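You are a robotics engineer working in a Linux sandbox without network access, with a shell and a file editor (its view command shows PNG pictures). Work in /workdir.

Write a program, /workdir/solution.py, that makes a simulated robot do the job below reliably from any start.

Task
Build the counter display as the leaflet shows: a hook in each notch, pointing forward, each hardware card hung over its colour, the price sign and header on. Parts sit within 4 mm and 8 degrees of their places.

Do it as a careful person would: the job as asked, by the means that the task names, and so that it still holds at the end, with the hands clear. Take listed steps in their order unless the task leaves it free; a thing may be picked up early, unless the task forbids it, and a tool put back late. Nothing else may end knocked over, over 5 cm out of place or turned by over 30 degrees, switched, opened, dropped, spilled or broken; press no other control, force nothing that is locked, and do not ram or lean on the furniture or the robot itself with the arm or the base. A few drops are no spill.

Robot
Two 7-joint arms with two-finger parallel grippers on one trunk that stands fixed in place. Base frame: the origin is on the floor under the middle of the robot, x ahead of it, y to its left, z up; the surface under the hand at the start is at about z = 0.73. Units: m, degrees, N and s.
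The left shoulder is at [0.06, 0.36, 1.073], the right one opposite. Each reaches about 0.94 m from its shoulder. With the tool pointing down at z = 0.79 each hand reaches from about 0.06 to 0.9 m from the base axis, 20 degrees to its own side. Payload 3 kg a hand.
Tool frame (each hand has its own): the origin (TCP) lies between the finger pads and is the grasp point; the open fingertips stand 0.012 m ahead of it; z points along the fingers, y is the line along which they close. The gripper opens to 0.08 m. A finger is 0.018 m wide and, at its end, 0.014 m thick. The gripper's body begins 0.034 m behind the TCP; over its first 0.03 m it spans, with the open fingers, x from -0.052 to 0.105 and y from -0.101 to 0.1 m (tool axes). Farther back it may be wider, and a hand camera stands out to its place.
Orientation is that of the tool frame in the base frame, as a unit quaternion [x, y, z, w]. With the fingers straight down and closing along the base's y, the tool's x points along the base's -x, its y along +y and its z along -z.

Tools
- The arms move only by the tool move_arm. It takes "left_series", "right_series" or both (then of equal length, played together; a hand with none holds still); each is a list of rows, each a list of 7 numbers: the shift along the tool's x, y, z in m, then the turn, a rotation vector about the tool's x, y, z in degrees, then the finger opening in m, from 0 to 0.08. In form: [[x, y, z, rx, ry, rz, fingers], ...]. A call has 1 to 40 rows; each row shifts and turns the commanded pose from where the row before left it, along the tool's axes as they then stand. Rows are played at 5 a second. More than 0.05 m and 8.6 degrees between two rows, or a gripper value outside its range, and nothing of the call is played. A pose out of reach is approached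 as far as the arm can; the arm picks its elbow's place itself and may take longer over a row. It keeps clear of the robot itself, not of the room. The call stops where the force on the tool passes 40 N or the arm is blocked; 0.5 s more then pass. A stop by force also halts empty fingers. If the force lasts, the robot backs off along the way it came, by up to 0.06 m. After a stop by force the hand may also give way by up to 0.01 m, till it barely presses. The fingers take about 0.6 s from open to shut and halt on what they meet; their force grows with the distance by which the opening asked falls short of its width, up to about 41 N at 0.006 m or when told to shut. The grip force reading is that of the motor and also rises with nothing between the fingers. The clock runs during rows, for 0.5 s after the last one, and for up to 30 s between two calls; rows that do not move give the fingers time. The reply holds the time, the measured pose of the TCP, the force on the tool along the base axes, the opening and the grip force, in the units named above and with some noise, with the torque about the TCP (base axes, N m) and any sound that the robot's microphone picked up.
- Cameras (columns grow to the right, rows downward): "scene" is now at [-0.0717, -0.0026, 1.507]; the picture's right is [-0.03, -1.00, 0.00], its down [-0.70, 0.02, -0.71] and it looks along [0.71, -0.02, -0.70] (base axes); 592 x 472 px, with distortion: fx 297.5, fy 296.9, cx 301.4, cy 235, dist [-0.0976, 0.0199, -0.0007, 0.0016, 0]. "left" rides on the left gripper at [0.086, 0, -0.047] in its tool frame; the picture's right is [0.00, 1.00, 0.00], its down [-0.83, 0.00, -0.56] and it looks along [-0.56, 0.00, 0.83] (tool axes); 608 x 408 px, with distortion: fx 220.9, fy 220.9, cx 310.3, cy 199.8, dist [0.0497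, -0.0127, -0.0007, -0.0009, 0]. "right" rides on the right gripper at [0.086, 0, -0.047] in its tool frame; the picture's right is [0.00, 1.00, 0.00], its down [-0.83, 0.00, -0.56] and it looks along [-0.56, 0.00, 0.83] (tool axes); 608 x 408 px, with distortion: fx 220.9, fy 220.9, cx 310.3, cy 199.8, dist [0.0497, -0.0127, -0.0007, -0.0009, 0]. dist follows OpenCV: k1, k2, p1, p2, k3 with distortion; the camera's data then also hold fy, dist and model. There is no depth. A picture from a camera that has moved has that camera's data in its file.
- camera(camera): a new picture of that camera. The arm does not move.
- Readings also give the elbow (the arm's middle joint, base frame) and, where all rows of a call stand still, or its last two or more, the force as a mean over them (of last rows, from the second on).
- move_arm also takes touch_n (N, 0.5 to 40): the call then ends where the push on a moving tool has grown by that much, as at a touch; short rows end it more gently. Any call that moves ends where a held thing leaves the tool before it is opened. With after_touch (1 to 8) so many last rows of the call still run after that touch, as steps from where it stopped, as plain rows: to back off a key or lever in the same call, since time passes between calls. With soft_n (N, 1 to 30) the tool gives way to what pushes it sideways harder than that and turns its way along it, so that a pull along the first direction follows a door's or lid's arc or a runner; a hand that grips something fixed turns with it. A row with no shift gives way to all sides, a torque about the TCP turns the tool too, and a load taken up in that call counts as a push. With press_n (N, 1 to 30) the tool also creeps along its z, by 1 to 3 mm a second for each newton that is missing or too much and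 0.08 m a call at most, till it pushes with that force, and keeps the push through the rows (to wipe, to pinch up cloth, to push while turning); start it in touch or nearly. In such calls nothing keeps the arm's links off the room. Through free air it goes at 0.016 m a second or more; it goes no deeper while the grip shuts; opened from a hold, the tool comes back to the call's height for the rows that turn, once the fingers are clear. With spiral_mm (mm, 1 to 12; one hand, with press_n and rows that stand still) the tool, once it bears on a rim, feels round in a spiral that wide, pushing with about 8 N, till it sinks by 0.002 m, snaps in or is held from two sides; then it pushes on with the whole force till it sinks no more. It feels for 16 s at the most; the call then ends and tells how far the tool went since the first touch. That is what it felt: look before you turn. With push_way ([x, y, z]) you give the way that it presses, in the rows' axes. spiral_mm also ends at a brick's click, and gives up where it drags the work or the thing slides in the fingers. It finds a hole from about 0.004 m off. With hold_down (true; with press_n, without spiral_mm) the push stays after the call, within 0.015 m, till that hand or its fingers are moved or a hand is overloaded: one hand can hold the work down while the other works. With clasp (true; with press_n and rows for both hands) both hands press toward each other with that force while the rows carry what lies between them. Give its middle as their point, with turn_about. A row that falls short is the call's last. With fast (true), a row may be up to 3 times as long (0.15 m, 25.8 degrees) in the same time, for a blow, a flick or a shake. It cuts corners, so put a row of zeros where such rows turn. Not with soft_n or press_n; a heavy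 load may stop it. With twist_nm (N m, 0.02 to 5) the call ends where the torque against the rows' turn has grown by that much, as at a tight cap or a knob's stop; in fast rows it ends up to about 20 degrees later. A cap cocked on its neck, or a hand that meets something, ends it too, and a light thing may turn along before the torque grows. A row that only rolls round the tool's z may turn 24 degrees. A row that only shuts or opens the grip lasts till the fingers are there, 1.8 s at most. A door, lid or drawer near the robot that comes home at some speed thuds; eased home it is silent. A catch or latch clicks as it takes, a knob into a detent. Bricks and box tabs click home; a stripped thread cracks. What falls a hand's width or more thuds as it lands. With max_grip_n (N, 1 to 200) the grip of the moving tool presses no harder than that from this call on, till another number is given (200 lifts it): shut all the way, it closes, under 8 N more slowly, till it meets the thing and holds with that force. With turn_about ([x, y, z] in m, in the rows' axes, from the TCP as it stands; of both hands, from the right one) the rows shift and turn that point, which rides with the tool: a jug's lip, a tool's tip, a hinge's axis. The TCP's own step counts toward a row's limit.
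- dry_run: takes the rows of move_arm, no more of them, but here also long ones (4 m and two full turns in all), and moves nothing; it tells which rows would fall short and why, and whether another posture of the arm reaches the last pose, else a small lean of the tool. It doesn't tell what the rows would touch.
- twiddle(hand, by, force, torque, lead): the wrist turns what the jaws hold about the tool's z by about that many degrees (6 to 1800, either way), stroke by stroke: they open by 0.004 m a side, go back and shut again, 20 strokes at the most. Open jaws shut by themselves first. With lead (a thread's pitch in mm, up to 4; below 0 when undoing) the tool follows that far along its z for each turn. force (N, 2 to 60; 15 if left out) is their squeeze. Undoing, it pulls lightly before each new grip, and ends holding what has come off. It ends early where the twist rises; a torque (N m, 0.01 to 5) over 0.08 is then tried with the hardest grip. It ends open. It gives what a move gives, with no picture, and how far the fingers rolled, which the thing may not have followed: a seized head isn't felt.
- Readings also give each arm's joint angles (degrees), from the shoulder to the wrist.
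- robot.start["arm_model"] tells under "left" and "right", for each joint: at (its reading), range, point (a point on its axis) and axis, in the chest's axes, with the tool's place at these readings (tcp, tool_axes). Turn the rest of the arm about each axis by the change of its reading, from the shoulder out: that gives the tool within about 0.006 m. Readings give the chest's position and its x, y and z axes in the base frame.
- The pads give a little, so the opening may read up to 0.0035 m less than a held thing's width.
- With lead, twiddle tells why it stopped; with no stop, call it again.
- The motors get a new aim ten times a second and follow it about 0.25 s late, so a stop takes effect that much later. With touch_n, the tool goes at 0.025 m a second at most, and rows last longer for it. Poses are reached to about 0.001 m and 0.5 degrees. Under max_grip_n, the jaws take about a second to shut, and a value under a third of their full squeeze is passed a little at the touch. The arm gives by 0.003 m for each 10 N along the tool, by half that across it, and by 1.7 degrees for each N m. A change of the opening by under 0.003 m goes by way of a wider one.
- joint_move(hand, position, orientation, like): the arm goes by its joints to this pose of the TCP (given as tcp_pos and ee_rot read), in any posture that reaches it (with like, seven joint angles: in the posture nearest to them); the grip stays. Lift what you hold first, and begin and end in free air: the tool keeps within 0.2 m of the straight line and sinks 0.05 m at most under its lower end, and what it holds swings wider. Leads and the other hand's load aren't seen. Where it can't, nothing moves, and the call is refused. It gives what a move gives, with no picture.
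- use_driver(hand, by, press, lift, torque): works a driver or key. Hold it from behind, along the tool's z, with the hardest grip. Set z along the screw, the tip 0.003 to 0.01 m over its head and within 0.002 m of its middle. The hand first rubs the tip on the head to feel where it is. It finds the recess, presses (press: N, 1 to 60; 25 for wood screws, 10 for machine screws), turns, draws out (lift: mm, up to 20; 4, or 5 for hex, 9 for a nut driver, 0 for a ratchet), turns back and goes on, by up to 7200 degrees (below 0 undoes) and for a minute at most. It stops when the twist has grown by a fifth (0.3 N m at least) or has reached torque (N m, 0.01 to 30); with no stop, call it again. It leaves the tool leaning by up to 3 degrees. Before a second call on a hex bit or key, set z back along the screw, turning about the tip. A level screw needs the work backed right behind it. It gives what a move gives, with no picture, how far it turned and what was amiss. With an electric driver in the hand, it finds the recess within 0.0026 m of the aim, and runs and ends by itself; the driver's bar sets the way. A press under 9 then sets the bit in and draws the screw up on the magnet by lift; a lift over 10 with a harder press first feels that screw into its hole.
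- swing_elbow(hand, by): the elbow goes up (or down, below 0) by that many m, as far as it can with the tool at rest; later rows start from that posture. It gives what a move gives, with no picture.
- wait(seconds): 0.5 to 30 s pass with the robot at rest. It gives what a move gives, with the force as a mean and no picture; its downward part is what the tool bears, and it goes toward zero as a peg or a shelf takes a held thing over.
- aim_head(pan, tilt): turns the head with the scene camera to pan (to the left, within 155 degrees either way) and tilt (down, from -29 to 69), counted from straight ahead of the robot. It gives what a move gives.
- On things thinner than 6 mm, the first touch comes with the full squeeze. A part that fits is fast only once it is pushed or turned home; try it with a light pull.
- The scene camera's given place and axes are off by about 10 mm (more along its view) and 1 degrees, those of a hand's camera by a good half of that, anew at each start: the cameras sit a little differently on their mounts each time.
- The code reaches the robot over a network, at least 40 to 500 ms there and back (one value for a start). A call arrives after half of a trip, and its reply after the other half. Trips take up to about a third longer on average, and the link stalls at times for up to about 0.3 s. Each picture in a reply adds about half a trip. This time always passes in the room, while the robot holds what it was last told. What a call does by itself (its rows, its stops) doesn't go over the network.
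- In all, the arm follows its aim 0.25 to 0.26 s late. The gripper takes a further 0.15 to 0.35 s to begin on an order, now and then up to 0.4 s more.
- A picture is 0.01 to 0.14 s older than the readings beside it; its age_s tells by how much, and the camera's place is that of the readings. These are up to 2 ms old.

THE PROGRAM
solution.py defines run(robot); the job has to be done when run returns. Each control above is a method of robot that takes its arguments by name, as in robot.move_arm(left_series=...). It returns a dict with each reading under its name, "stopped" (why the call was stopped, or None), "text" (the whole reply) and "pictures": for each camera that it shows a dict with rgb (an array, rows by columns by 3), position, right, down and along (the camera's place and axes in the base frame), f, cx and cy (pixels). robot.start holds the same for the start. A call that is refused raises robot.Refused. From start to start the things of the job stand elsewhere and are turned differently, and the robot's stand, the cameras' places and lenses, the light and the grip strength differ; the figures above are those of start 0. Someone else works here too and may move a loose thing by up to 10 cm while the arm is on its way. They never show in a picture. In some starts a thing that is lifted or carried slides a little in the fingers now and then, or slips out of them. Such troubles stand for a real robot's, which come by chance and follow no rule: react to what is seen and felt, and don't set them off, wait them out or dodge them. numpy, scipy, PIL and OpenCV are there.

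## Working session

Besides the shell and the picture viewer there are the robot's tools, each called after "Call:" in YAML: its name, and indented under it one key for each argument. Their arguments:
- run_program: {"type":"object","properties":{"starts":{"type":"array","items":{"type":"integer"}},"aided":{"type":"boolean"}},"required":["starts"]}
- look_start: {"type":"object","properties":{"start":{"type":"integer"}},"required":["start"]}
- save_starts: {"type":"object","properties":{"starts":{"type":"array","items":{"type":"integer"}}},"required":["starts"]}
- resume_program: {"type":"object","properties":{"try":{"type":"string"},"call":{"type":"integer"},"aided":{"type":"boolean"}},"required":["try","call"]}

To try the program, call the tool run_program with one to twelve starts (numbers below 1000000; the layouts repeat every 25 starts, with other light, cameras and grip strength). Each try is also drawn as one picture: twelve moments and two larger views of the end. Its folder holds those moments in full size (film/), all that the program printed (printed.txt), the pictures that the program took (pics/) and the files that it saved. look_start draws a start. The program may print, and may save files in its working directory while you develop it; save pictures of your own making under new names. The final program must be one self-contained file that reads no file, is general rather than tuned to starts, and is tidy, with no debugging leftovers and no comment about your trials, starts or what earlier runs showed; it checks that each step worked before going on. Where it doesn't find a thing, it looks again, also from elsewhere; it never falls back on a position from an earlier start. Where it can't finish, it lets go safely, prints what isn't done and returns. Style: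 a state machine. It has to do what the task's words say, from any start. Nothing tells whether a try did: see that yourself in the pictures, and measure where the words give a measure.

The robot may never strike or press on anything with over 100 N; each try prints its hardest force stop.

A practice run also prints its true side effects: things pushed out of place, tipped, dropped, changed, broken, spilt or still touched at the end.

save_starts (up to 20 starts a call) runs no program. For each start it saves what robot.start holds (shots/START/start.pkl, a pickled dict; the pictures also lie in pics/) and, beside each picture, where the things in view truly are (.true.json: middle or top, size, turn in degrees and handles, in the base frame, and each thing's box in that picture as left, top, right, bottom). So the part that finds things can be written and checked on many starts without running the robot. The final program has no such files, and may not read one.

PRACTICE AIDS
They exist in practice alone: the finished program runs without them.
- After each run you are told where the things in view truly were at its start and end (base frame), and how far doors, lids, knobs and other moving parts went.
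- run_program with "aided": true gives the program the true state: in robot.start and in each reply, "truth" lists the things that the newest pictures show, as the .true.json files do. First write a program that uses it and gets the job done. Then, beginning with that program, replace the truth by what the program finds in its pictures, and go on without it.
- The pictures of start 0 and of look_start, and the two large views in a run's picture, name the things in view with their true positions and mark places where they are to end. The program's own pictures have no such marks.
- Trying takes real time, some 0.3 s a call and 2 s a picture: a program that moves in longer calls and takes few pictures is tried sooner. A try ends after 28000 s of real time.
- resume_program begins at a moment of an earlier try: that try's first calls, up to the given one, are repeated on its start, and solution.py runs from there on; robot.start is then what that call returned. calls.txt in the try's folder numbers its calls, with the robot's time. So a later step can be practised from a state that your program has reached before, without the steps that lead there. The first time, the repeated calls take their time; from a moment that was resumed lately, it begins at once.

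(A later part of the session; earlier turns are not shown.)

```bash
cd /workdir && cat src/g_arm.py src/f_world.py
```

```text
# ---------------------------------------------------------------- moving the arms

class Rig:
    """The robot with its latest readings."""

    def __init__(self, robot, world):
        self.robot, self.world, self.readings = robot, world, robot.start
        self.arms = [Arm(self, "left"), Arm(self, "right")]
        self.arms[0].other, self.arms[1].other = self.arms[::-1]

    def ask(self, control, **arguments):
        """Run one control and tell why it stopped early, if it did."""
        try:
            self.readings = getattr(self.robot, control)(**arguments)
        except self.robot.Refused as refusal:
            raise Trouble(f"{control} was refused: {refusal}") from None
        return self.readings["stopped"]


class Arm:
    """One arm. `aim` is the commanded pose; `load` is the part that it holds, and `grip` tells how."""

    def __init__(self, rig, side):
        self.rig, self.world, self.side, self.other = rig, rig.world, side, None
        start = rig.readings
        self.chain = Chain(start["arm_model"][side], pose(start["chest position"], np.array(start["chest axes"]).T))
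        self.outward = -self.chain.inward * Y
        self.aim, self.opening = self.pose, float(np.clip(self.width, 0, 0.08))
        self.load = self.grip = None
        parked = frame(self.chain.shoulder + (0.36, 0, -0.02) + 0.12 * self.outward, -Z, -X)
        self.parked = self.chain.solve(parked, self.chain.seeds(parked[None])[0, :1], 100)[0][0]

    def reading(self, name):
        return self.rig.readings[f"{self.side}_{name}"]

    @property
    def pose(self):
        return pose(self.reading("tcp_pos"), Rotation.from_quat(self.reading("ee_rot")).as_matrix())

    @property
    def posture(self):
        return np.radians(self.reading("joint angles"))

    @property
    def width(self):
        return self.reading("grip_width")

    @property
    def force(self):
        return np.array(self.reading("ft_force"))

    def hand(self):
        """The hand and what it holds, in the tool frame."""
        if self.load is None:
            return hand_boxes(self.width)
        return hand_boxes(self.width) + self.load.shape.solid.carried(inv(self.grip.poses[0]))

    def links(self, posture=None):
        centres = self.chain.balls((self.posture if posture is None else posture)[None])[0]
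        return Boxes([pose(c) for c in centres], np.outer(self.chain.ball_radii, np.ones(3)) * 0.9, Paint.ROBOT)

    def body(self):
        return self.links() + hand_boxes(self.width).carried(self.pose)

    def link_room(self, Q, obstacles):
        centres = self.chain.balls(Q)
        return ((obstacles + ROBOT_STAND).distance(centres.reshape(-1, 3)).reshape(len(Q), -1) - self.chain.ball_radii).min(1)

    def room(self, Q, obstacles):
        """Least gap between the arm, with its load, and the obstacles in each posture."""
        return np.minimum(self.link_room(Q, obstacles), self.hand().gaps(self.chain.tool(Q), obstacles, 0.04))

    def reach(self, paths, obstacles, start=None):
        """For each path of tool poses, the best postures to follow it with and their cost (infinite if none)."""
        if start is None:
            seeds = self.chain.seeds(paths[:, 0])
            seeds = np.concatenate([seeds, np.tile(self.posture, (len(paths), 1, 1))], 1)
        else:
            seeds = np.tile(start, (len(paths), 1, 1))
        count = seeds.shape[1]
        Q = np.repeat(seeds.reshape(-1, 1, 7), paths.shape[1], 1)
        cost = np.zeros(len(Q))
        live = np.arange(len(Q))
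        for k in range(paths.shape[1]):
            if not len(live):
                break
            before = Q[live, max(k - 1, 0)]
            Q[live, k], good = self.chain.solve(paths[live // count, k], before)
            if k or start is not None:
                good &= np.abs(Q[live, k] - before).max(1) < np.radians(50)
            room = self.link_room(Q[live, k], obstacles)
            cost[live] = np.maximum(cost[live], self.chain.strain(Q[live, k]) + np.maximum(0.03 - room, 0) * 30)
            live = live[good & (room > 0.006)]
        cost = np.where(np.isin(np.arange(len(Q)), live), cost, np.inf) + 0.1 * np.abs(Q[:, 0] - self.posture).max(1)
        best = cost.reshape(-1, count).argmin(1) + count * np.arange(len(paths))
        return Q[best], cost[best]

    def vias(self, posture):
        """Postures some way up, back or to the side from this one."""
        T = self.chain.tool(posture[None])[0]
        home = unit((self.chain.shoulder - T[:3, 3]) * (1, 1, 0))
        offsets = [rise * Z + pull * home + side * np.cross(Z, home)
                   for rise, pull in ((0.06, 0), (0.12, 0), (0.12, 0.05), (0.2, 0.02), (0.2, 0.12), (0.03, 0.12), (0.3, 0.2))
                   for side in (0, -0.07, 0.07)] + [-0.08 * T[:3, 2], 0.06 * (Z - T[:3, 2])]
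        postures, good = self.chain.solve(np.array([moved(T, offset) for offset in offsets]), np.tile(posture, (len(offsets), 1)))
        return postures[good]

    def route(self, goal):
        """Postures that lead to the goal with room to spare, if there are any."""
        if np.abs(goal - self.posture).max() < np.radians(0.3):
            return []
        obstacles = self.world.obstacles(self.load) + self.other.body()
        ends = np.array([self.posture, goal])
        end_points, end_room = self.chain.tool(ends)[:, :3, 3], self.room(ends, obstacles)
        middle = ends.mean(0) * (1, 0, 1, 0, 1, 1, 1) + np.radians([[0, a, 0, b, 0, 0, 0] for a, b in ((0, 100), (15, 85))])
        nodes = np.vstack([ends, *map(self.vias, ends), middle, self.parked])
        lengths = np.abs(nodes[:, None] - nodes) @ (0.8, 0.8, 0.5, 0.6, 0.3, 0.3, 0.2)

        def toll(a, b):
            """Nothing for a stretch with ample room, more for a tight one; less room will do near the ends."""
            Q = np.linspace(nodes[a], nodes[b], 3 + int(lengths[a, b] / 0.015))
            away = np.linalg.norm(self.chain.tool(Q)[:, None, :3, 3] - end_points, axis=2)
            room, least = self.room(Q, obstacles), np.minimum(0.7 * end_room, end_room - 0.001)
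            return next((cost for cost, growth, ample in ((0, 0.2, 0.03), (0.5, 0.04, 0.014))
                         if (room > np.minimum((least + growth * away).min(1), ample)).all()), np.inf)

        costs, tried = lengths + 0.3, set()
        while True:
            total, onward = dijkstra(costs, indices=1, return_predecessors=True)
            if np.isinf(total[0]):
                return None
            way = [0]
            while way[-1] != 1:
                way.append(onward[way[-1]])
            untried = [(a, b) for a, b in zip(way, way[1:]) if {(a, b), (b, a)}.isdisjoint(tried)]
            if not untried:
                return nodes[way[1:]]
            a, b = min(untried, key=min)
            tried.add((a, b))
            costs[[a, b], [b, a]] += toll(a, b)

    def follow(self, way):
        """Go through the postures; with a load in short stretches, as the robot may pick a way of its own for long ones."""
        for posture in way:
            poses = self.chain.tool(np.linspace(self.posture, posture, 9))
            turning = sum(gap(a, b)[1] for a, b in zip(poses, poses[1:])) if self.load else 0
            for stop in np.linspace(self.posture, posture, 2 + int(turning / 65))[1:]:
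                self.swing(stop)

    def travel(self, goal):
        """Go to a posture by the joints, round all that is known to stand in the way."""
        way = self.route(goal)
        if way is None:
            raise Trouble(f"the {self.side} arm finds no free way")
        self.follow(way)

    def swing(self, posture):
        """Move straight by the joints; where the robot will not, go by halves and in the end by rows."""
        start = self.posture
        poses = self.chain.tool(np.linspace(start, posture, 9))
        points, target = poses[:, :3, 3], poses[-1]
        bulge = np.linalg.norm(points - np.linspace(points[0], points[-1], 9), axis=1).max()
        try:
            if bulge > 0.15 or points[:, 2].min() < points[[0, -1], 2].min() - 0.035:
                raise Trouble("the way bends too much for one move")
            stopped = self.rig.ask("joint_move", hand=self.side, position=target[:3, 3].tolist(),
                                   orientation=Rotation.from_matrix(target[:3, :3]).as_quat().tolist(),
                                   like=np.degrees(posture).tolist())
        except Trouble:
            if np.abs(posture - start).max() > np.radians(30):
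                self.swing((start + posture) / 2)
                return self.swing(posture)
            stopped = self.glide(*poses[2::2])
        else:
            self.arrive(target, stopped)
        if stopped or gap(self.pose, target)[0] > 0.01:
            raise Trouble(f"the {self.side} arm was stopped on its way: {stopped}")

    def parked_now(self):
        return np.abs(self.parked - self.posture).max() < np.radians(8)

    def park(self):
        if not self.parked_now():
            self.travel(self.parked)

    def arrive(self, target, stopped):
        """Keep track of the commanded pose and of the load after a move."""
        distance, degrees = gap(self.pose, target)
        self.aim = self.pose if stopped or distance > 0.004 or degrees > 2 else target
        if self.load is not None:
            self.load.pose = self.pose @ inv(self.grip.poses[0])
            if self.width < min(0.4 * self.grip.widths[0], self.grip.widths[0] - PAD_GIVE) or "left the tool" in (stopped or ""):
                self.note_slip()

    def note_slip(self):
        lost, self.load = self.load, None
        self.world.lose(lost)
        raise Trouble(f"the {lost.name} has slipped out of the {self.side} hand")

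    def glide(self, *targets, step=0.02, opening=None, **options):
        """Move the tool in straight lines through the targets; tells why it stopped early, if it did."""
        self.opening = self.opening if opening is None else float(min(opening, 0.08))
        poses = [self.aim]
        for target in targets:
            distance, degrees = gap(poses[-1], target)
            count = int(max(1, np.ceil(distance / step), np.ceil(degrees / 6)))
            poses += [between(poses[-1], target, (k + 1) / count) for k in range(count)]
        for first in range(0, len(poses) - 1, 40):
            stretch = poses[first:first + 41]
            steps = [untwist(inv(a) @ b) for a, b in zip(stretch, stretch[1:])]
            rows = [[*v[:3].tolist(), *np.degrees(v[3:]).tolist(), self.opening] for v in steps]
            stopped = self.rig.ask("move_arm", **{f"{self.side}_series": rows}, **options)
            self.arrive(stretch[-1], stopped)
            if stopped:
                return stopped
        return None

    def settle(self, target, within=0.0003):
        """Take out what is left of the tool's lag behind a pose in free air."""
        for _ in range(3):
            distance, degrees = gap(self.pose, target)
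            if distance < within and degrees < 0.25:
                break
            self.glide(self.aim @ inv(self.pose) @ target)

    def feel(self, *targets, step=0.004, force=5):
        """Move so that the tool truly passes through the targets, and end at a touch; tells whether it touched."""
        lag = self.aim @ inv(self.pose)
        return bool(self.glide(*[lag @ target for target in targets], step=step, touch_n=force))

    def fingers(self, opening):
        if abs(min(opening, 0.08) - self.opening) > 5e-4:
            self.glide(self.aim, opening=opening)

    def withdraw(self, distance):
        return distance > 0 and self.feel(self.pose @ shift(z=-distance), step=0.005, force=8)

    def hold(self, part, grip, tool):
        """Note that the fingers hold a part, with the tool at this pose in its frame."""
        self.load, part.pose = part, self.pose @ inv(tool)
        self.grip = grip.but(poses=tool[None], spans=grip.widths)

    def release(self):
        self.load = None
        self.fingers(self.grip.widths[0] + 2 * FINGER_SPARE)


# ---------------------------------------------------------------- what is known of the table

class Trouble(Exception):
    """A step did not go as planned."""


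class Part:
    """`misses` lists the grips that came to nothing, as tool poses in the part's frame."""

    def __init__(self, kind, colour=None):
        self.kind, self.colour = kind, colour
        self.shape = card_shape(colour) if colour else kind.shape
        self.name = f"{colour.name.lower()} {kind.name}" if colour else kind.name
        self.pose = self.last_seen = None
        self.misses, self.missing = [], False

    @property
    def solid(self):
        return self.shape.solid.carried(self.pose)

    @property
    def middle(self):
        return apply(self.pose, self.shape.middle)

    def marks(self, T=None):
        """Some points strewn over the part, where it is or else at T."""
        return apply(self.pose if T is None else T, self.shape.skin[:30])

    def travel(self, T):
        """The longest way that any of these points would go if the part were moved to T."""
        return np.linalg.norm(self.marks(T) - self.marks(), axis=1).max()

    def like(self, T):
        """Of the poses in which the part looks as it does now, the one nearest to T."""
        return min((self.pose @ twin for twin in self.kind.twins), key=lambda same: gap(same, T)[1])

    def nearest(self, T):
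        """Of the poses in which the part would look as at T, the one nearest to its own."""
        return min((T @ twin for twin in self.kind.twins), key=lambda same: gap(same, self.pose)[1])

    def miss(self, T):
        """How far the part's middle is from where it would be at T, and by how much it is turned."""
        middle = pose(self.shape.middle)
        return gap(self.like(T) @ middle, T @ middle)


class Place:
    """Where a part is to end (mm, in the board's frame), and the places whose parts carry it.

    way: the offsets by which a part leaves the place; at the last but one it is just free
    play: how far it may be off along each axis at that point and still go in; 0 along the way itself
    force: the push (N) that it may take to get a part in
    drop: how far over the place it is let go, where the fingers have no room lower down or nothing may be pressed
    part, found: the part that is in it, and the pose in which that was found to sit
    """

    def __init__(self, name, kind, home, way, play, force, supports=(), drop=0, colour=None):
        self.name, self.kind, self.colour, self.supports = name, kind, colour, supports
        self.force, self.drop = force, drop / 1000
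        self.home, self.way, self.play = pose(np.array(home) / 1000), np.array(way) / 1000, np.array(play) / 1000
        self.part, self.found, self.setbacks, self.tries = None, None, 0, 0

    def takes(self, part):
        return part.kind is self.kind and part.colour is self.colour

    def carried(self):
        return all(support.part for support in self.supports)

    def fill(self, part):
        self.part = part
        for place in (self, *self.supports):
            place.found = place.part.pose


def leaflet_places():
    """The places in the leaflet's order."""
    def upward(depth):
        return [(0, 0, depth + 6), (0, 0, depth + 27)]

    bar_z = PLINTH_TOP + SHOULDER
    hook_z, header_z = bar_z - 1, bar_z + BAR_HEIGHT
    posts = [Place(f"{side} post", POST, (SOCKET_X, y, PLINTH_TOP), upward(36), (2, 2, 0), 12)
             for side, y in zip(("right", "left"), POST_Y)]
    price = Place("price sign", PRICE, (SLOT_X, 0, PLINTH_TOP), upward(9), (0.8, 1.5, 0), 7)
    bar = Place("crossbar", CROSSBAR, (SOCKET_X, 0, bar_z), upward(40), (1.6, 1.6, 0), 8, posts)
    hooks = {y: Place(f"hook over {colour.name.lower()}", HOOK, (SOCKET_X, y, hook_z), upward(23), (0.6, 2, 0), 4, [bar], 6)
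             for colour, y in reversed(PATCHES.items())}
    over_the_tip = [(0, 0, 3.7), (-21, 0, 3.7), (-31, 0, 8.7), (-40, 0, 9.2), (-59, 0, 9.2)]
    cards = [Place(f"{colour.name.lower()} card", CARD, (CARD_X, y, hook_z - HOLE_Z - 0.4), over_the_tip, (0, 3, 3), 3,
                   [hooks[y]], 1.5, colour) for colour, y in PATCHES.items()]
    header = Place("header", HEADER, (SOCKET_X, 0, header_z), upward(20), (1.6, 1.6, 0), 8, posts)
    return [*posts, price, bar, *hooks.values(), *cards, header]


class World:
    """The board's pose, the leaflet, the parts and their places; a pose is None while it is not known.

    `plinth` is the board's pose again, as the hand that works at the display has last measured it."""

    def __init__(self):
        self.board = self.plinth = None
        self.leaflet = Part(Kind("leaflet", LEAFLET, [], [], [], []))
        self.parts = ([Part(kind) for kind in (CROSSBAR, HEADER, POST, POST, PRICE)]
                      + [Part(CARD, colour) for colour in PATCHES] + [Part(HOOK) for _ in NOTCH_Y])
        self.places = leaflet_places()

    def known(self, *without):
        return [part for part in (self.leaflet, *self.parts) if part.pose is not None and part not in without]

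    def lost(self):
        """The parts that are still to be sought."""
        return [part for part in self.parts if part.pose is None and not part.missing]

    def place_of(self, part):
        return next((place for place in self.places if place.part is part), None)

    def loose(self, *without):
        return [part for part in self.known(self.leaflet, *without) if not self.place_of(part)]

    def vacate(self, part):
        for place in self.places:
            if place.part is part:
                place.part = None

    def lose(self, part):
        self.vacate(part)
        part.pose, part.last_seen = None, part.last_seen if part.pose is None else part.pose

    def bears(self, part):
        """Whether the part carries another one that is in its place, and so must be in its own."""
        return any(place.part and support.part is part for place in self.places for support in place.supports)

    def hanger(self, part):
        """The card's place on whose hook the part hangs, well or badly, if there is one."""
        return next((place for place in self.places if part.kind is place.kind is CARD and place.carried()
                     and part.miss(self.seat(place))[0] < 0.035), None)

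    def take_stock(self):
        """Note which parts have left their places, and which have come to sit in one."""
        for place in self.places:
            if place.part and not (place.carried() and within(place.part.miss(place.found), *np.multiply(TOLERANCE, 1.5))):
                place.part = None
            for part in self.loose():
                if (not place.part and place.carried() and place.takes(part)
                        and within(part.miss(self.rest(place)), *np.multiply(TOLERANCE, 0.9))):
                    place.fill(part)

    def seat(self, place):
        """The pose in which a part fits the place, as its supports really stand."""
        home = self.plinth @ place.home
        if not place.supports or not place.carried():
            return home
        if len(place.supports) == 1:
            support = place.supports[0]
            return support.part.like(self.board @ support.home) @ inv(support.home) @ place.home
        right, left = (apply(support.part.pose, POST.shape.high * Z) for support in place.supports)
        return frame((*(right + left)[:2] / 2, home[2, 3]), Z, np.cross(left - right, Z))

    def rest(self, place):
        """The pose in which a part stays when it is let go in its seat.

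        A card hangs plumb, however its hook may droop; the header tips forward with the laden crossbar."""
        seat, hole = self.seat(place), HOLE_Z / 1000 * Z
        if place.kind is CARD:
            return moved(frame(apply(seat, hole), Z, seat[:3, 0]), -hole)
        return seat @ turn(Y, -2 * (place.kind is HEADER))

    def ground(self):
        return (TABLE + BOARD.solid).carried(self.board)

    def sunk(self, shape, poses):
        """How deep the shape reaches into the board or the table at each pose."""
        on_board = np.float32(inv(self.board) @ poses)
        x, y, z = (on_board[:, :3, :3] @ np.float32(shape.corners.T) + on_board[:, :3, 3:]).transpose(1, 0, 2)
        inside = np.minimum(BOARD.high[0] - np.abs(x), BOARD.high[1] - np.abs(y))
        return np.maximum(np.where(inside > 0, np.minimum(inside, -z), -1), BOARD.low[2] - z).max(1)

    def things(self, *without):
        """All that stands on the board and the table."""
        return sum((part.solid for part in self.known(*without)), (HOLDERS + PLINTH.solid).carried(self.board))

    def obstacles(self, *without):
        """What the arms must keep clear of; before the first survey, all the room in which things may stand."""
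        if self.board is None:
            return UNSEEN_TABLE
        if self.leaflet.pose is None:
            return self.ground() + UNSEEN_THINGS.carried(self.board)
        return self.ground() + self.things(*without)

    def hiding_room(self):
        """The room that a lost part may take up."""
        return UNSEEN_PART.carried(self.board) if any(part.last_seen is not None for part in self.lost()) else Boxes()

    def shown(self, *without):
        """The leaflet and the parts, as a camera sees them."""
        return sum((part.shape.shown.carried(part.pose) for part in self.known(*without)), Boxes())

    def drawn(self, *without):
        """All that is known, as a camera sees it."""
        if self.board is None:
            return Boxes()
        return (TABLE + BOARD.shown + HOLDERS + PLINTH.shown).carried(self.board) + self.shown(*without)
```

```bash
cd /workdir && cat src/h_plan.py
```

```text
# ---------------------------------------------------------------- choosing grips and stations

SPOTS = np.array([shift(x, y) @ turn(Z, degrees) for x in np.arange(-0.15, 0.05, 0.015)
                  for y in np.arange(-0.4, 0.41, 0.025) for degrees in range(0, 360, 30)])


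class Site:
    """Where a part is taken from or brought to; `way` lists the offsets by which it leaves that pose."""

    def __init__(self, T, way=(0.05 * Z,), place=None):
        self.pose, self.way, self.place = T, np.array(way, float), place

    def paths(self, grips):
        """Tool poses for each grip: drawn back, at the part, then along its way out."""
        at = self.pose @ grips
        return np.stack([at @ shift(z=-STANDOFF), at] + [moved(at, offset) for offset in self.way], 1)


def sites_at(world, place):
    """The sites of a place, one for each way round that its part fits."""
    seat = world.seat(place) @ shift(z=place.drop)
    return [Site(seat @ twin, (place.way - place.drop * Z) @ seat[:3, :3].T, place) for twin in place.kind.twins]


def site_of(world, part):
    """A part's present site: it leaves upward, unless it is a card that hangs on a hook."""
    place = world.hanger(part)
    if not place:
        return Site(part.pose)
    seat, hole = world.seat(place), HOLE_Z / 1000 * Z
    way = apply(seat, place.way + hole) - apply(part.pose, hole)
    return Site(part.pose, [offset for offset in way if offset @ seat[:3, 0] < 0.002] or way[-1:])


class Leg:
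    """One transfer by one arm: its grip, its destination and its postures there."""

    def __init__(self, part, arm, grip, destination, postures, score):
        self.part, self.arm, self.grip = part, arm, grip
        self.destination, self.postures, self.score = destination, postures, score


def families(grips):
    """A number for each way of facing the part and place along it."""
    keys = np.c_[np.round(grips.takes[:, :3, :3].reshape(-1, 9) * 20), np.round(grips.points / 0.03)]
    return np.unique(keys + 0.0, axis=0, return_inverse=True)[1].ravel()


def distinct(grips, scores, most):
    """Indices of the best grips, with only one of each family."""
    order = np.argsort(-scores)[:np.isfinite(scores).sum()]
    return order[np.sort(np.unique(families(grips.only(order)), return_index=True)[1])][:most] if len(order) else order


class Planner:
    """Finds a grip that suits both ends of a transfer, if need be with the part set down between."""

    def __init__(self, rig, part, things=None):
        self.rig, self.world, self.part, self.kind = rig, rig.world, part, part.kind
        self.ground, self.things = self.world.ground(), self.world.things(part) if things is None else things
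        self.obstacles = self.ground + self.things
        self.sources = functools.cache(self.sources)

    def rate(self, arm, grips, site):
        """How well each grip suits a site, before the arm's postures are known."""
        scores = arm.chain.ease(site.paths(grips.poses)).min(1)
        if site.place:
            scores[~grips.firm] = -np.inf
        live = np.flatnonzero(np.isfinite(scores))
        clear = grips.only(live).gaps(site.pose, self.ground, 0.002) > GRAZE
        scores[live[~clear]] = -np.inf
        live = live[clear]
        room = grips.only(live).gaps(site.pose, self.things, 0.005)
        for offset, share in itertools.product(site.way, (0.3, 0.65, 1)):
            room = np.minimum(room, grips.only(live).gaps(moved(site.pose, share * offset), self.things, 0.005, 0))
        scores[live] += np.where(room > GRAZE, (room - 0.005) * 100, -np.inf)
        return scores

    def feasible(self, arm, grips, scores, site):
        """Indices of the rated grips that the arm has postures for, and their scores less the cost of these."""
        chosen = distinct(grips, scores, 60)
        if not len(chosen):
            return chosen, np.zeros(0)
        family = families(grips)
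        costs = np.full(family.max() + 1, np.inf)
        costs[family[chosen]] = arm.reach(site.paths(grips.poses[chosen]), self.obstacles)[1]
        scores = scores - costs[family]
        return np.flatnonzero(np.isfinite(scores)), scores[np.isfinite(scores)]

    def askew(self):
        """Grips at a finer choice of leans, with the open fingers askew to the part, which may turn into line as they shut."""
        T, solid, grips = self.part.pose, self.kind.shape.solid, self.kind.grips
        grips = grips.only((np.abs((T @ grips.poses)[:, 2, 1]) < 0.7) & ((T @ grips.poses)[:, 2, 2] < 0.1))
        found = grips.only([])
        for pitch, upright, degrees in itertools.product((0, -5, 5), (True, False), (0, -11, 11, -22, 22, -33, 33, -42, 42)):
            if not degrees and not upright:
                continue
            poses = grips.turned(grips.poses[:, :3, 1], pitch) @ grips.poses
            axes = T[2, :3] if upright else unit(np.cross(T[2, :3], poses[:, :3, 1]))
            skew = grips.but(poses=poses, takes=grips.turned(axes, degrees) @ poses, margins=grips.margins * 0.4,
                             merits=grips.merits - 1 - abs(degrees) / 20, firm=grips.firm & False)
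            skew = skew.only(np.isfinite([arm.chain.ease(T @ skew.takes) for arm in self.rig.arms]).any(0))
            skew = skew.only(skew.taking().gaps(T, self.obstacles, 0.002, 0) > 0)
            for width in np.unique(skew.widths):
                these = skew.only(skew.widths == width)
                for pad in (0, 4):
                    these = these.only(finger_boxes(width - 0.005).only([pad]).gaps(these.takes, solid, 0.001) < -0.002)
                turned = T @ these.takes @ inv(these.poses)
                these = these.only((solid.gaps(turned, self.things, 0.001) > -0.002)
                                   & (self.world.sunk(self.kind.shape, turned) < 0.007))
                for span in np.arange(width + 0.002, 0.073, 0.004):
                    these = these.but(spans=np.full(len(these), span))
                    clear = hand_boxes(span + 0.003, STANDOFF, 0.004).gaps(these.takes, solid, 0.001) > 0
                    found, these = found + these.only(clear), these.only(~clear)
        return found

    def pinned(self, things):
        """Whether one of the things lies on the part or hangs on its rod."""
        if self.world.hanger(self.part):
            return False
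        solid = self.part.shape.solid
        poses = np.array([moved(self.part.pose, rise * Z) for rise in np.linspace(0, 0.05, 25)])
        gaps = solid.gaps(poses, things, 0.001)
        return gaps.min() < min(gaps[0], 0) - 0.0025 or solid.only(solid.paints == Paint.STEEL).gaps(poses[:1], things, 0)[0] < -0.007

    def sources(self, askew=False):
        """For each arm that holds the part or can take it: its grips and their scores."""
        for arm in self.rig.arms:
            if arm.load is self.part:
                return [(arm, arm.grip, np.zeros(1))]
        site, found = site_of(self.world, self.part), []
        if self.pinned(self.things):
            return []
        grips = self.askew() if askew else self.kind.grips
        misses = sum(np.abs(grips.takes[:, :3, :3] - miss[:3, :3]).max((1, 2)) < 0.3 for miss in self.part.misses)
        merits = np.where(misses < 3, grips.merits - 1.5 * misses, -np.inf)
        for arm in self.rig.arms:
            good, scores = self.feasible(arm, grips.taking(), self.rate(arm, grips.taking(), site) + merits, site)
            if len(good):
                found.append((arm, grips.only(good), scores))
        return found

    def any_sources(self):
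        return self.sources(False) or self.sources(True)

    def endings(self, sites):
        """For each arm and each site, the grips with which it can bring the part there, and their scores."""
        grips, found = self.kind.grips, []
        for arm, site in itertools.product(self.rig.arms, sites):
            good, scores = self.feasible(arm, grips, self.rate(arm, grips, site) + grips.merits, site)
            if len(good):
                found.append((arm, grips.only(good), scores))
        return found

    def direct(self, sources, sites):
        """The best leg from the sources straight to one of the sites."""
        legs = []
        for (arm, grips, scores), site in itertools.product(sources, sites):
            scores = scores + self.rate(arm, grips, site)
            chosen = distinct(grips, scores, 12)
            if len(chosen):
                bring, costs = arm.reach(site.paths(grips.poses[chosen]), self.obstacles)
                legs += [Leg(self.part, arm, grips.only([k]), site, postures, scores[k] - cost)
                         for k, postures, cost in zip(chosen, bring, costs) if np.isfinite(cost)]
        return max(legs, key=lambda leg: leg.score, default=None)

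    def spots(self, shunned, rest):
        """Free places on the board to set the part down in one way, and their merits."""
        shape, board = self.kind.shape, self.world.board
        poses = SPOTS @ rest
        corners = poses[:, :2, :3] @ shape.corners.T + poses[:, :2, 3:]
        poses = board @ poses[(np.abs(corners).max(2) < BOARD.high[:2] - 0.006).all(1)]
        room = Boxes([pose(shape.middle)], [(shape.high - shape.low) / 2]).gaps(poses, self.things + shunned, 0.05)
        middles = poses[:, :3, :3] @ shape.middle + poses[:, :3, 3]
        merits = room * 15 - np.abs(middles[:, 1] - board[1, 3]) - np.linalg.norm(middles - self.part.middle, axis=1)
        return poses[room > 0.008], merits[room > 0.008]

    def promise(self, options, poses):
        """A quick guess at how well the best of the grips suits each pose; all these rest in the same way."""
        best = np.full(len(poses), -np.inf)
        for arm, grips, scores in options if len(poses) else ():
            chosen = distinct(grips, np.where(grips.gaps(poses[0], self.ground, 0.002) > GRAZE, scores, -np.inf), 30)
            if len(chosen):
                best = np.maximum(best, (arm.chain.ease(poses[:, None] @ grips.poses[chosen]) + scores[chosen]).max(1))
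        return best

    def by_stop(self, sources, endings, layings, stations, later, shunned):
        """A leg to a station, or to a spot on the board, from which one of the endings can take the part on.

        layings: pairs of a way to rest and the way in which the part is set down for it
        later: a planner for things as they will stand by then"""
        spots = [(poses, poses @ inv(rest) @ laid, merits)
                 for rest, laid in layings for poses, merits in [later.spots(self.things + shunned, rest)]]
        promise = np.concatenate([self.promise(sources, laid) + self.promise(endings, poses) for poses, laid, _ in spots])
        poses, laid, merits = map(np.concatenate, zip(*spots))
        order = np.argsort(-(merits + promise))[:np.isfinite(promise).sum()]
        order = order[np.unique(np.geomspace(1, len(order), 200).astype(int)) - 1] if len(order) else order
        stops = [(site, site, 1) for site in stations] + [(Site(laid[k], [0.04 * Z]), Site(poses[k]), merits[k]) for k in order]
        found = []
        for end, start, merit in stops:
            suits = all(any(np.isfinite(planner.rate(arm, grips, site)).any() for arm, grips, _ in options)
                        for planner, options, site in ((later, endings, start), (self, sources, end)))
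            first = suits and self.direct(sources, [end])
            second = first and later.direct(endings, [start])
            if second:
                first.score += second.score + merit
                found.append(first)
            if len(found) >= 8:
                break
        return max(found, key=lambda leg: leg.score, default=None)

    def aside(self, endings, stations=(), later=None, shunned=Boxes()):
        """A leg to a stop from which one of the endings can take the part on, or else any firm grip."""
        firm = self.kind.grips.only(self.kind.grips.firm)
        for takers, askew, layings in itertools.product((endings, [(arm, firm, firm.merits) for arm in self.rig.arms]), (False, True),
                                                        ([(rest, rest) for rest in self.kind.stable], self.kind.tipped)):
            if takers and layings and self.sources(askew):
                leg = self.by_stop(self.sources(askew), takers, layings, stations, later or self, shunned)
                if leg:
                    return leg
        return None

    def onward(self, site):
        """A leg that brings the held part to the site; a spot on the board may be missed by a little in height."""
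        sites = [site] if site.place else [Site(moved(site.pose, rise * Z), site.way) for rise in (0, 0.003, 0.006)]
        return next(filter(None, (self.direct(self.sources(), [site]) for site in sites)), None)

    def anywhere(self):
        """A leg that lays the held part on a free spot: in a stable way if the hand allows, or else tilted as it is now."""
        (arm, grip, _), = self.sources()
        stable = itertools.product((0, 0.003, 0.006, 0.012), self.kind.stable)
        for rise, rest in (*stable, *itertools.product((0, 0.01, 0.025), [self.kind.resting(self.part.pose[2, :3])])):
            poses, merits = self.spots(Boxes(), rest)
            poses = moved(poses, rise * Z)
            merits = merits + arm.chain.ease(poses @ grip.poses[0]) - [gap(T, self.part.pose)[1] / 100 for T in poses]
            legs = (self.direct(self.sources(), [Site(T, [0.04 * Z])]) for T in poses[np.argsort(-merits)[:20]])
            leg = next(filter(None, legs), None)
            if leg:
                return leg
        return None

    def dragged(self):
        """A leg that only draws the part a little way toward the robot, with the shut fingertips pressed on it."""
        part, leans = self.part, list(itertools.product(range(0, 70, 10), range(0, 360, 20), range(0, 360, 90)))
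        top = apply(part.pose, part.shape.corners)[:, 2].max()
        for degrees in (0, -30, 30, -60, 60, -90, 90):
            way = apply(turn(Z, degrees), -0.035 * self.world.board[:3, 0])
            if part.shape.solid.gaps(moved(part.pose, way + 0.003 * Z)[None], self.things, 0.001)[0] < 0:
                continue
            tip = inv(part.pose) @ shift(*(part.middle + 0.15 * way)[:2], top + 0.008)
            poses = np.array([tip @ turn(Z, heading) @ turn(Y, 180 - lean) @ turn(Z, roll) @ shift(z=-0.012)
                              for lean, heading, roll in leans])
            nought = np.zeros(len(poses))
            tips = Grips(poses=poses, widths=nought, takes=poses, spans=nought, merits=nought, points=0 * poses[:, :3, 3],
                         firm=nought > 0, margins=nought + 0.015)
            leg = self.direct([(arm, tips, nought) for arm in self.rig.arms], [Site(part.pose, [way - 0.01 * Z])])
            if leg:
                return leg
        return None


class Strategy:
    """Decides which part to move next and where to: first those that the display would shut in, then the next in order.

    It answers with errands: a function that plans a leg from where the part is, and the leg that it gives now."""

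    def __init__(self, rig):
        self.rig, self.world = rig, rig.world
        self.verdicts, self.slack = {}, 0.0

    def planner(self, part):
        """A planner for things as they stand; the hand may push loose parts aside by the slack."""
        loose = self.world.loose(part)
        small = [other for other in loose if other.kind in (HOOK, CARD)]
        return Planner(self.rig, part, sum((other.solid.grown(-self.slack) for other in small), self.world.things(part, *small)))

    def alone(self, part, filled=()):
        """A planner for the part with all loose parts gone and these places filled."""
        built = [place.kind.shape.solid.carried(self.world.board @ place.home).grown(0.003) for place in filled if not place.part]
        return Planner(self.rig, part, sum(built, self.world.things(part, *self.world.loose())))

    def at_its_turn(self, part):
        places = self.world.places
        return self.alone(part, places[:max(k for k, place in enumerate(places) if place.takes(part))])

    def places_for(self, part):
        return [place for place in self.world.places if place.takes(part) and not place.part]

    def endangered(self, part):
        """Whether the part will be out of reach when its turn has come."""
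        T, verdict = self.verdicts.get(part, (None, None))
        if T is None or part.miss(T)[0] > 0.003 or part.miss(T)[1] > 3:
            verdict = not self.at_its_turn(part).sources()
            self.verdicts[part] = part.pose, verdict
        return verdict

    def in_the_way(self, place, part):
        """The loose parts that lie where this one has to pass into the place."""
        poses = sites_at(self.world, place)[0].paths(np.eye(4)[None])[0, 1:]
        return [other for other in self.world.loose(part) if part.shape.solid.gaps(poses, other.solid, 0.002).min() < 0]

    def send(self, part, place):
        """The next leg on a part's way to a place, if need be by way of a like place or of the board."""
        planner, sites = self.planner(part), sites_at(self.world, place)
        leg = planner.direct(planner.any_sources(), sites)
        endings = not leg and planner.any_sources() and planner.endings(sites)
        if endings:
            leg = planner.aside(endings, [site for other in self.places_for(part) if other is not place and part.kind is POST
                                          and not self.in_the_way(other, part) for site in sites_at(self.world, other)])
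        return leg

    def clear(self, part, shunned=Boxes()):
        """The next leg on a part's way to a spot where it can be had at its turn."""
        planner, later = self.planner(part), self.at_its_turn(part)
        sites = [site for place in self.places_for(part)[:1] for site in sites_at(self.world, place)]
        return planner.any_sources() and planner.aside(later.endings(sites), (), later, shunned)

    def hindrances(self, part, T, options):
        """For a few of the grips on the part at T: the loose parts in the hand's way, and the room that it needs."""
        found = []
        for _, grips, scores in options:
            for k in distinct(grips, scores, 30):
                hand = hand_boxes(grips.spans[k] + 2 * FINGER_SPARE, STANDOFF, 0.005).carried(T @ grips.takes[k])
                hand += hand.carried(shift(z=0.04))
                others = [other for other in self.world.loose(part) if hand.gaps(np.eye(4)[None], other.solid, 0.002)[0] < 0.001]
                found.append((len(others) - 0.1 * scores[k], others, hand))
        return [(others, hand) for _, others, hand in sorted(found, key=lambda option: option[0])]

    def unblock(self, part, hindrances, place, depth=2):
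        """An errand that takes one of the hindrances out of the way; `place` is the one that is due."""
        tried = set()
        for others, hand in hindrances:
            for other in others:
                if other not in tried:
                    tried.add(other)
                    plans = [functools.partial(self.clear, other, hand.grown(0.01))]
                    if place.takes(other) and self.alone(part, [place]).any_sources():
                        plans.insert(0, functools.partial(self.send, other, place))
                    errand = first_of(plans) or depth and self.uncover(other, place, depth - 1)
                    if errand:
                        return errand
        return None

    def uncover(self, part, place, depth=2):
        """An errand that helps the hand to get at the part."""
        planner = self.planner(part)
        lying_on = [other for other in self.world.loose(part) if planner.pinned(other.solid)]
        if lying_on:
            return self.unblock(part, [(lying_on, part.solid.grown(0.05))], place, depth)
        if not planner.any_sources():
            return self.unblock(part, self.hindrances(part, part.pose, self.alone(part).any_sources()), place, depth)
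        return None

    def rescue(self, place):
        """An errand that gets a part away from where it would be out of reach later."""
        errands = (first_of([functools.partial(self.clear, part)]) or self.uncover(part, place)
                   for part in self.world.loose() if not place.takes(part) and self.endangered(part))
        return next(filter(None, errands), None)

    def fill(self, place):
        """An errand that brings a part nearer to the place."""
        later = self.world.places[self.world.places.index(place):]
        parts = self.world.loose() + [other.part for other in later if other.part and other.kind is POST]
        parts = [part for part in parts if place.takes(part)]
        for part in parts:
            intruders = [other for other in self.in_the_way(place, part) if other not in parts]
            if intruders:
                return self.unblock(part, [(intruders, Boxes())], place)
        parts = [part for part in parts if not self.in_the_way(place, part)]
        errands = [first_of([functools.partial(self.send, part, place)]) for part in parts]
        if any(errands):
            return max(filter(None, errands), key=lambda errand: errand[1].score + 10 * (errand[1].destination.place is place))
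        site = sites_at(self.world, place)[0]
        errands = (self.uncover(part, place)
                   or self.unblock(part, self.hindrances(part, site.pose, self.alone(part).endings([site])), place)
                   for part in parts)
        return next(filter(None, errands), None)

    def errand(self, place):
        """What to do next while this place is due."""
        for step in (self.rescue, self.fill):
            for self.slack in (0.0, 0.003, 0.007):
                errand = step(place)
                if errand:
                    return errand
        return None

    def last_resort(self, place):
        """A leg that drags a part for this place away from where it lies and no grip suits it."""
        legs = (self.planner(part).dragged() for part in self.world.loose()
                if place.takes(part) and part.middle[2] < self.world.board[2, 3] + 0.04 and not self.planner(part).any_sources())
        return next(filter(None, legs), None)


def first_of(plans):
    """The first plan that yields a leg, and that leg."""
    for plan in plans:
        leg = plan()
        if leg:
            return plan, leg
    return None
```

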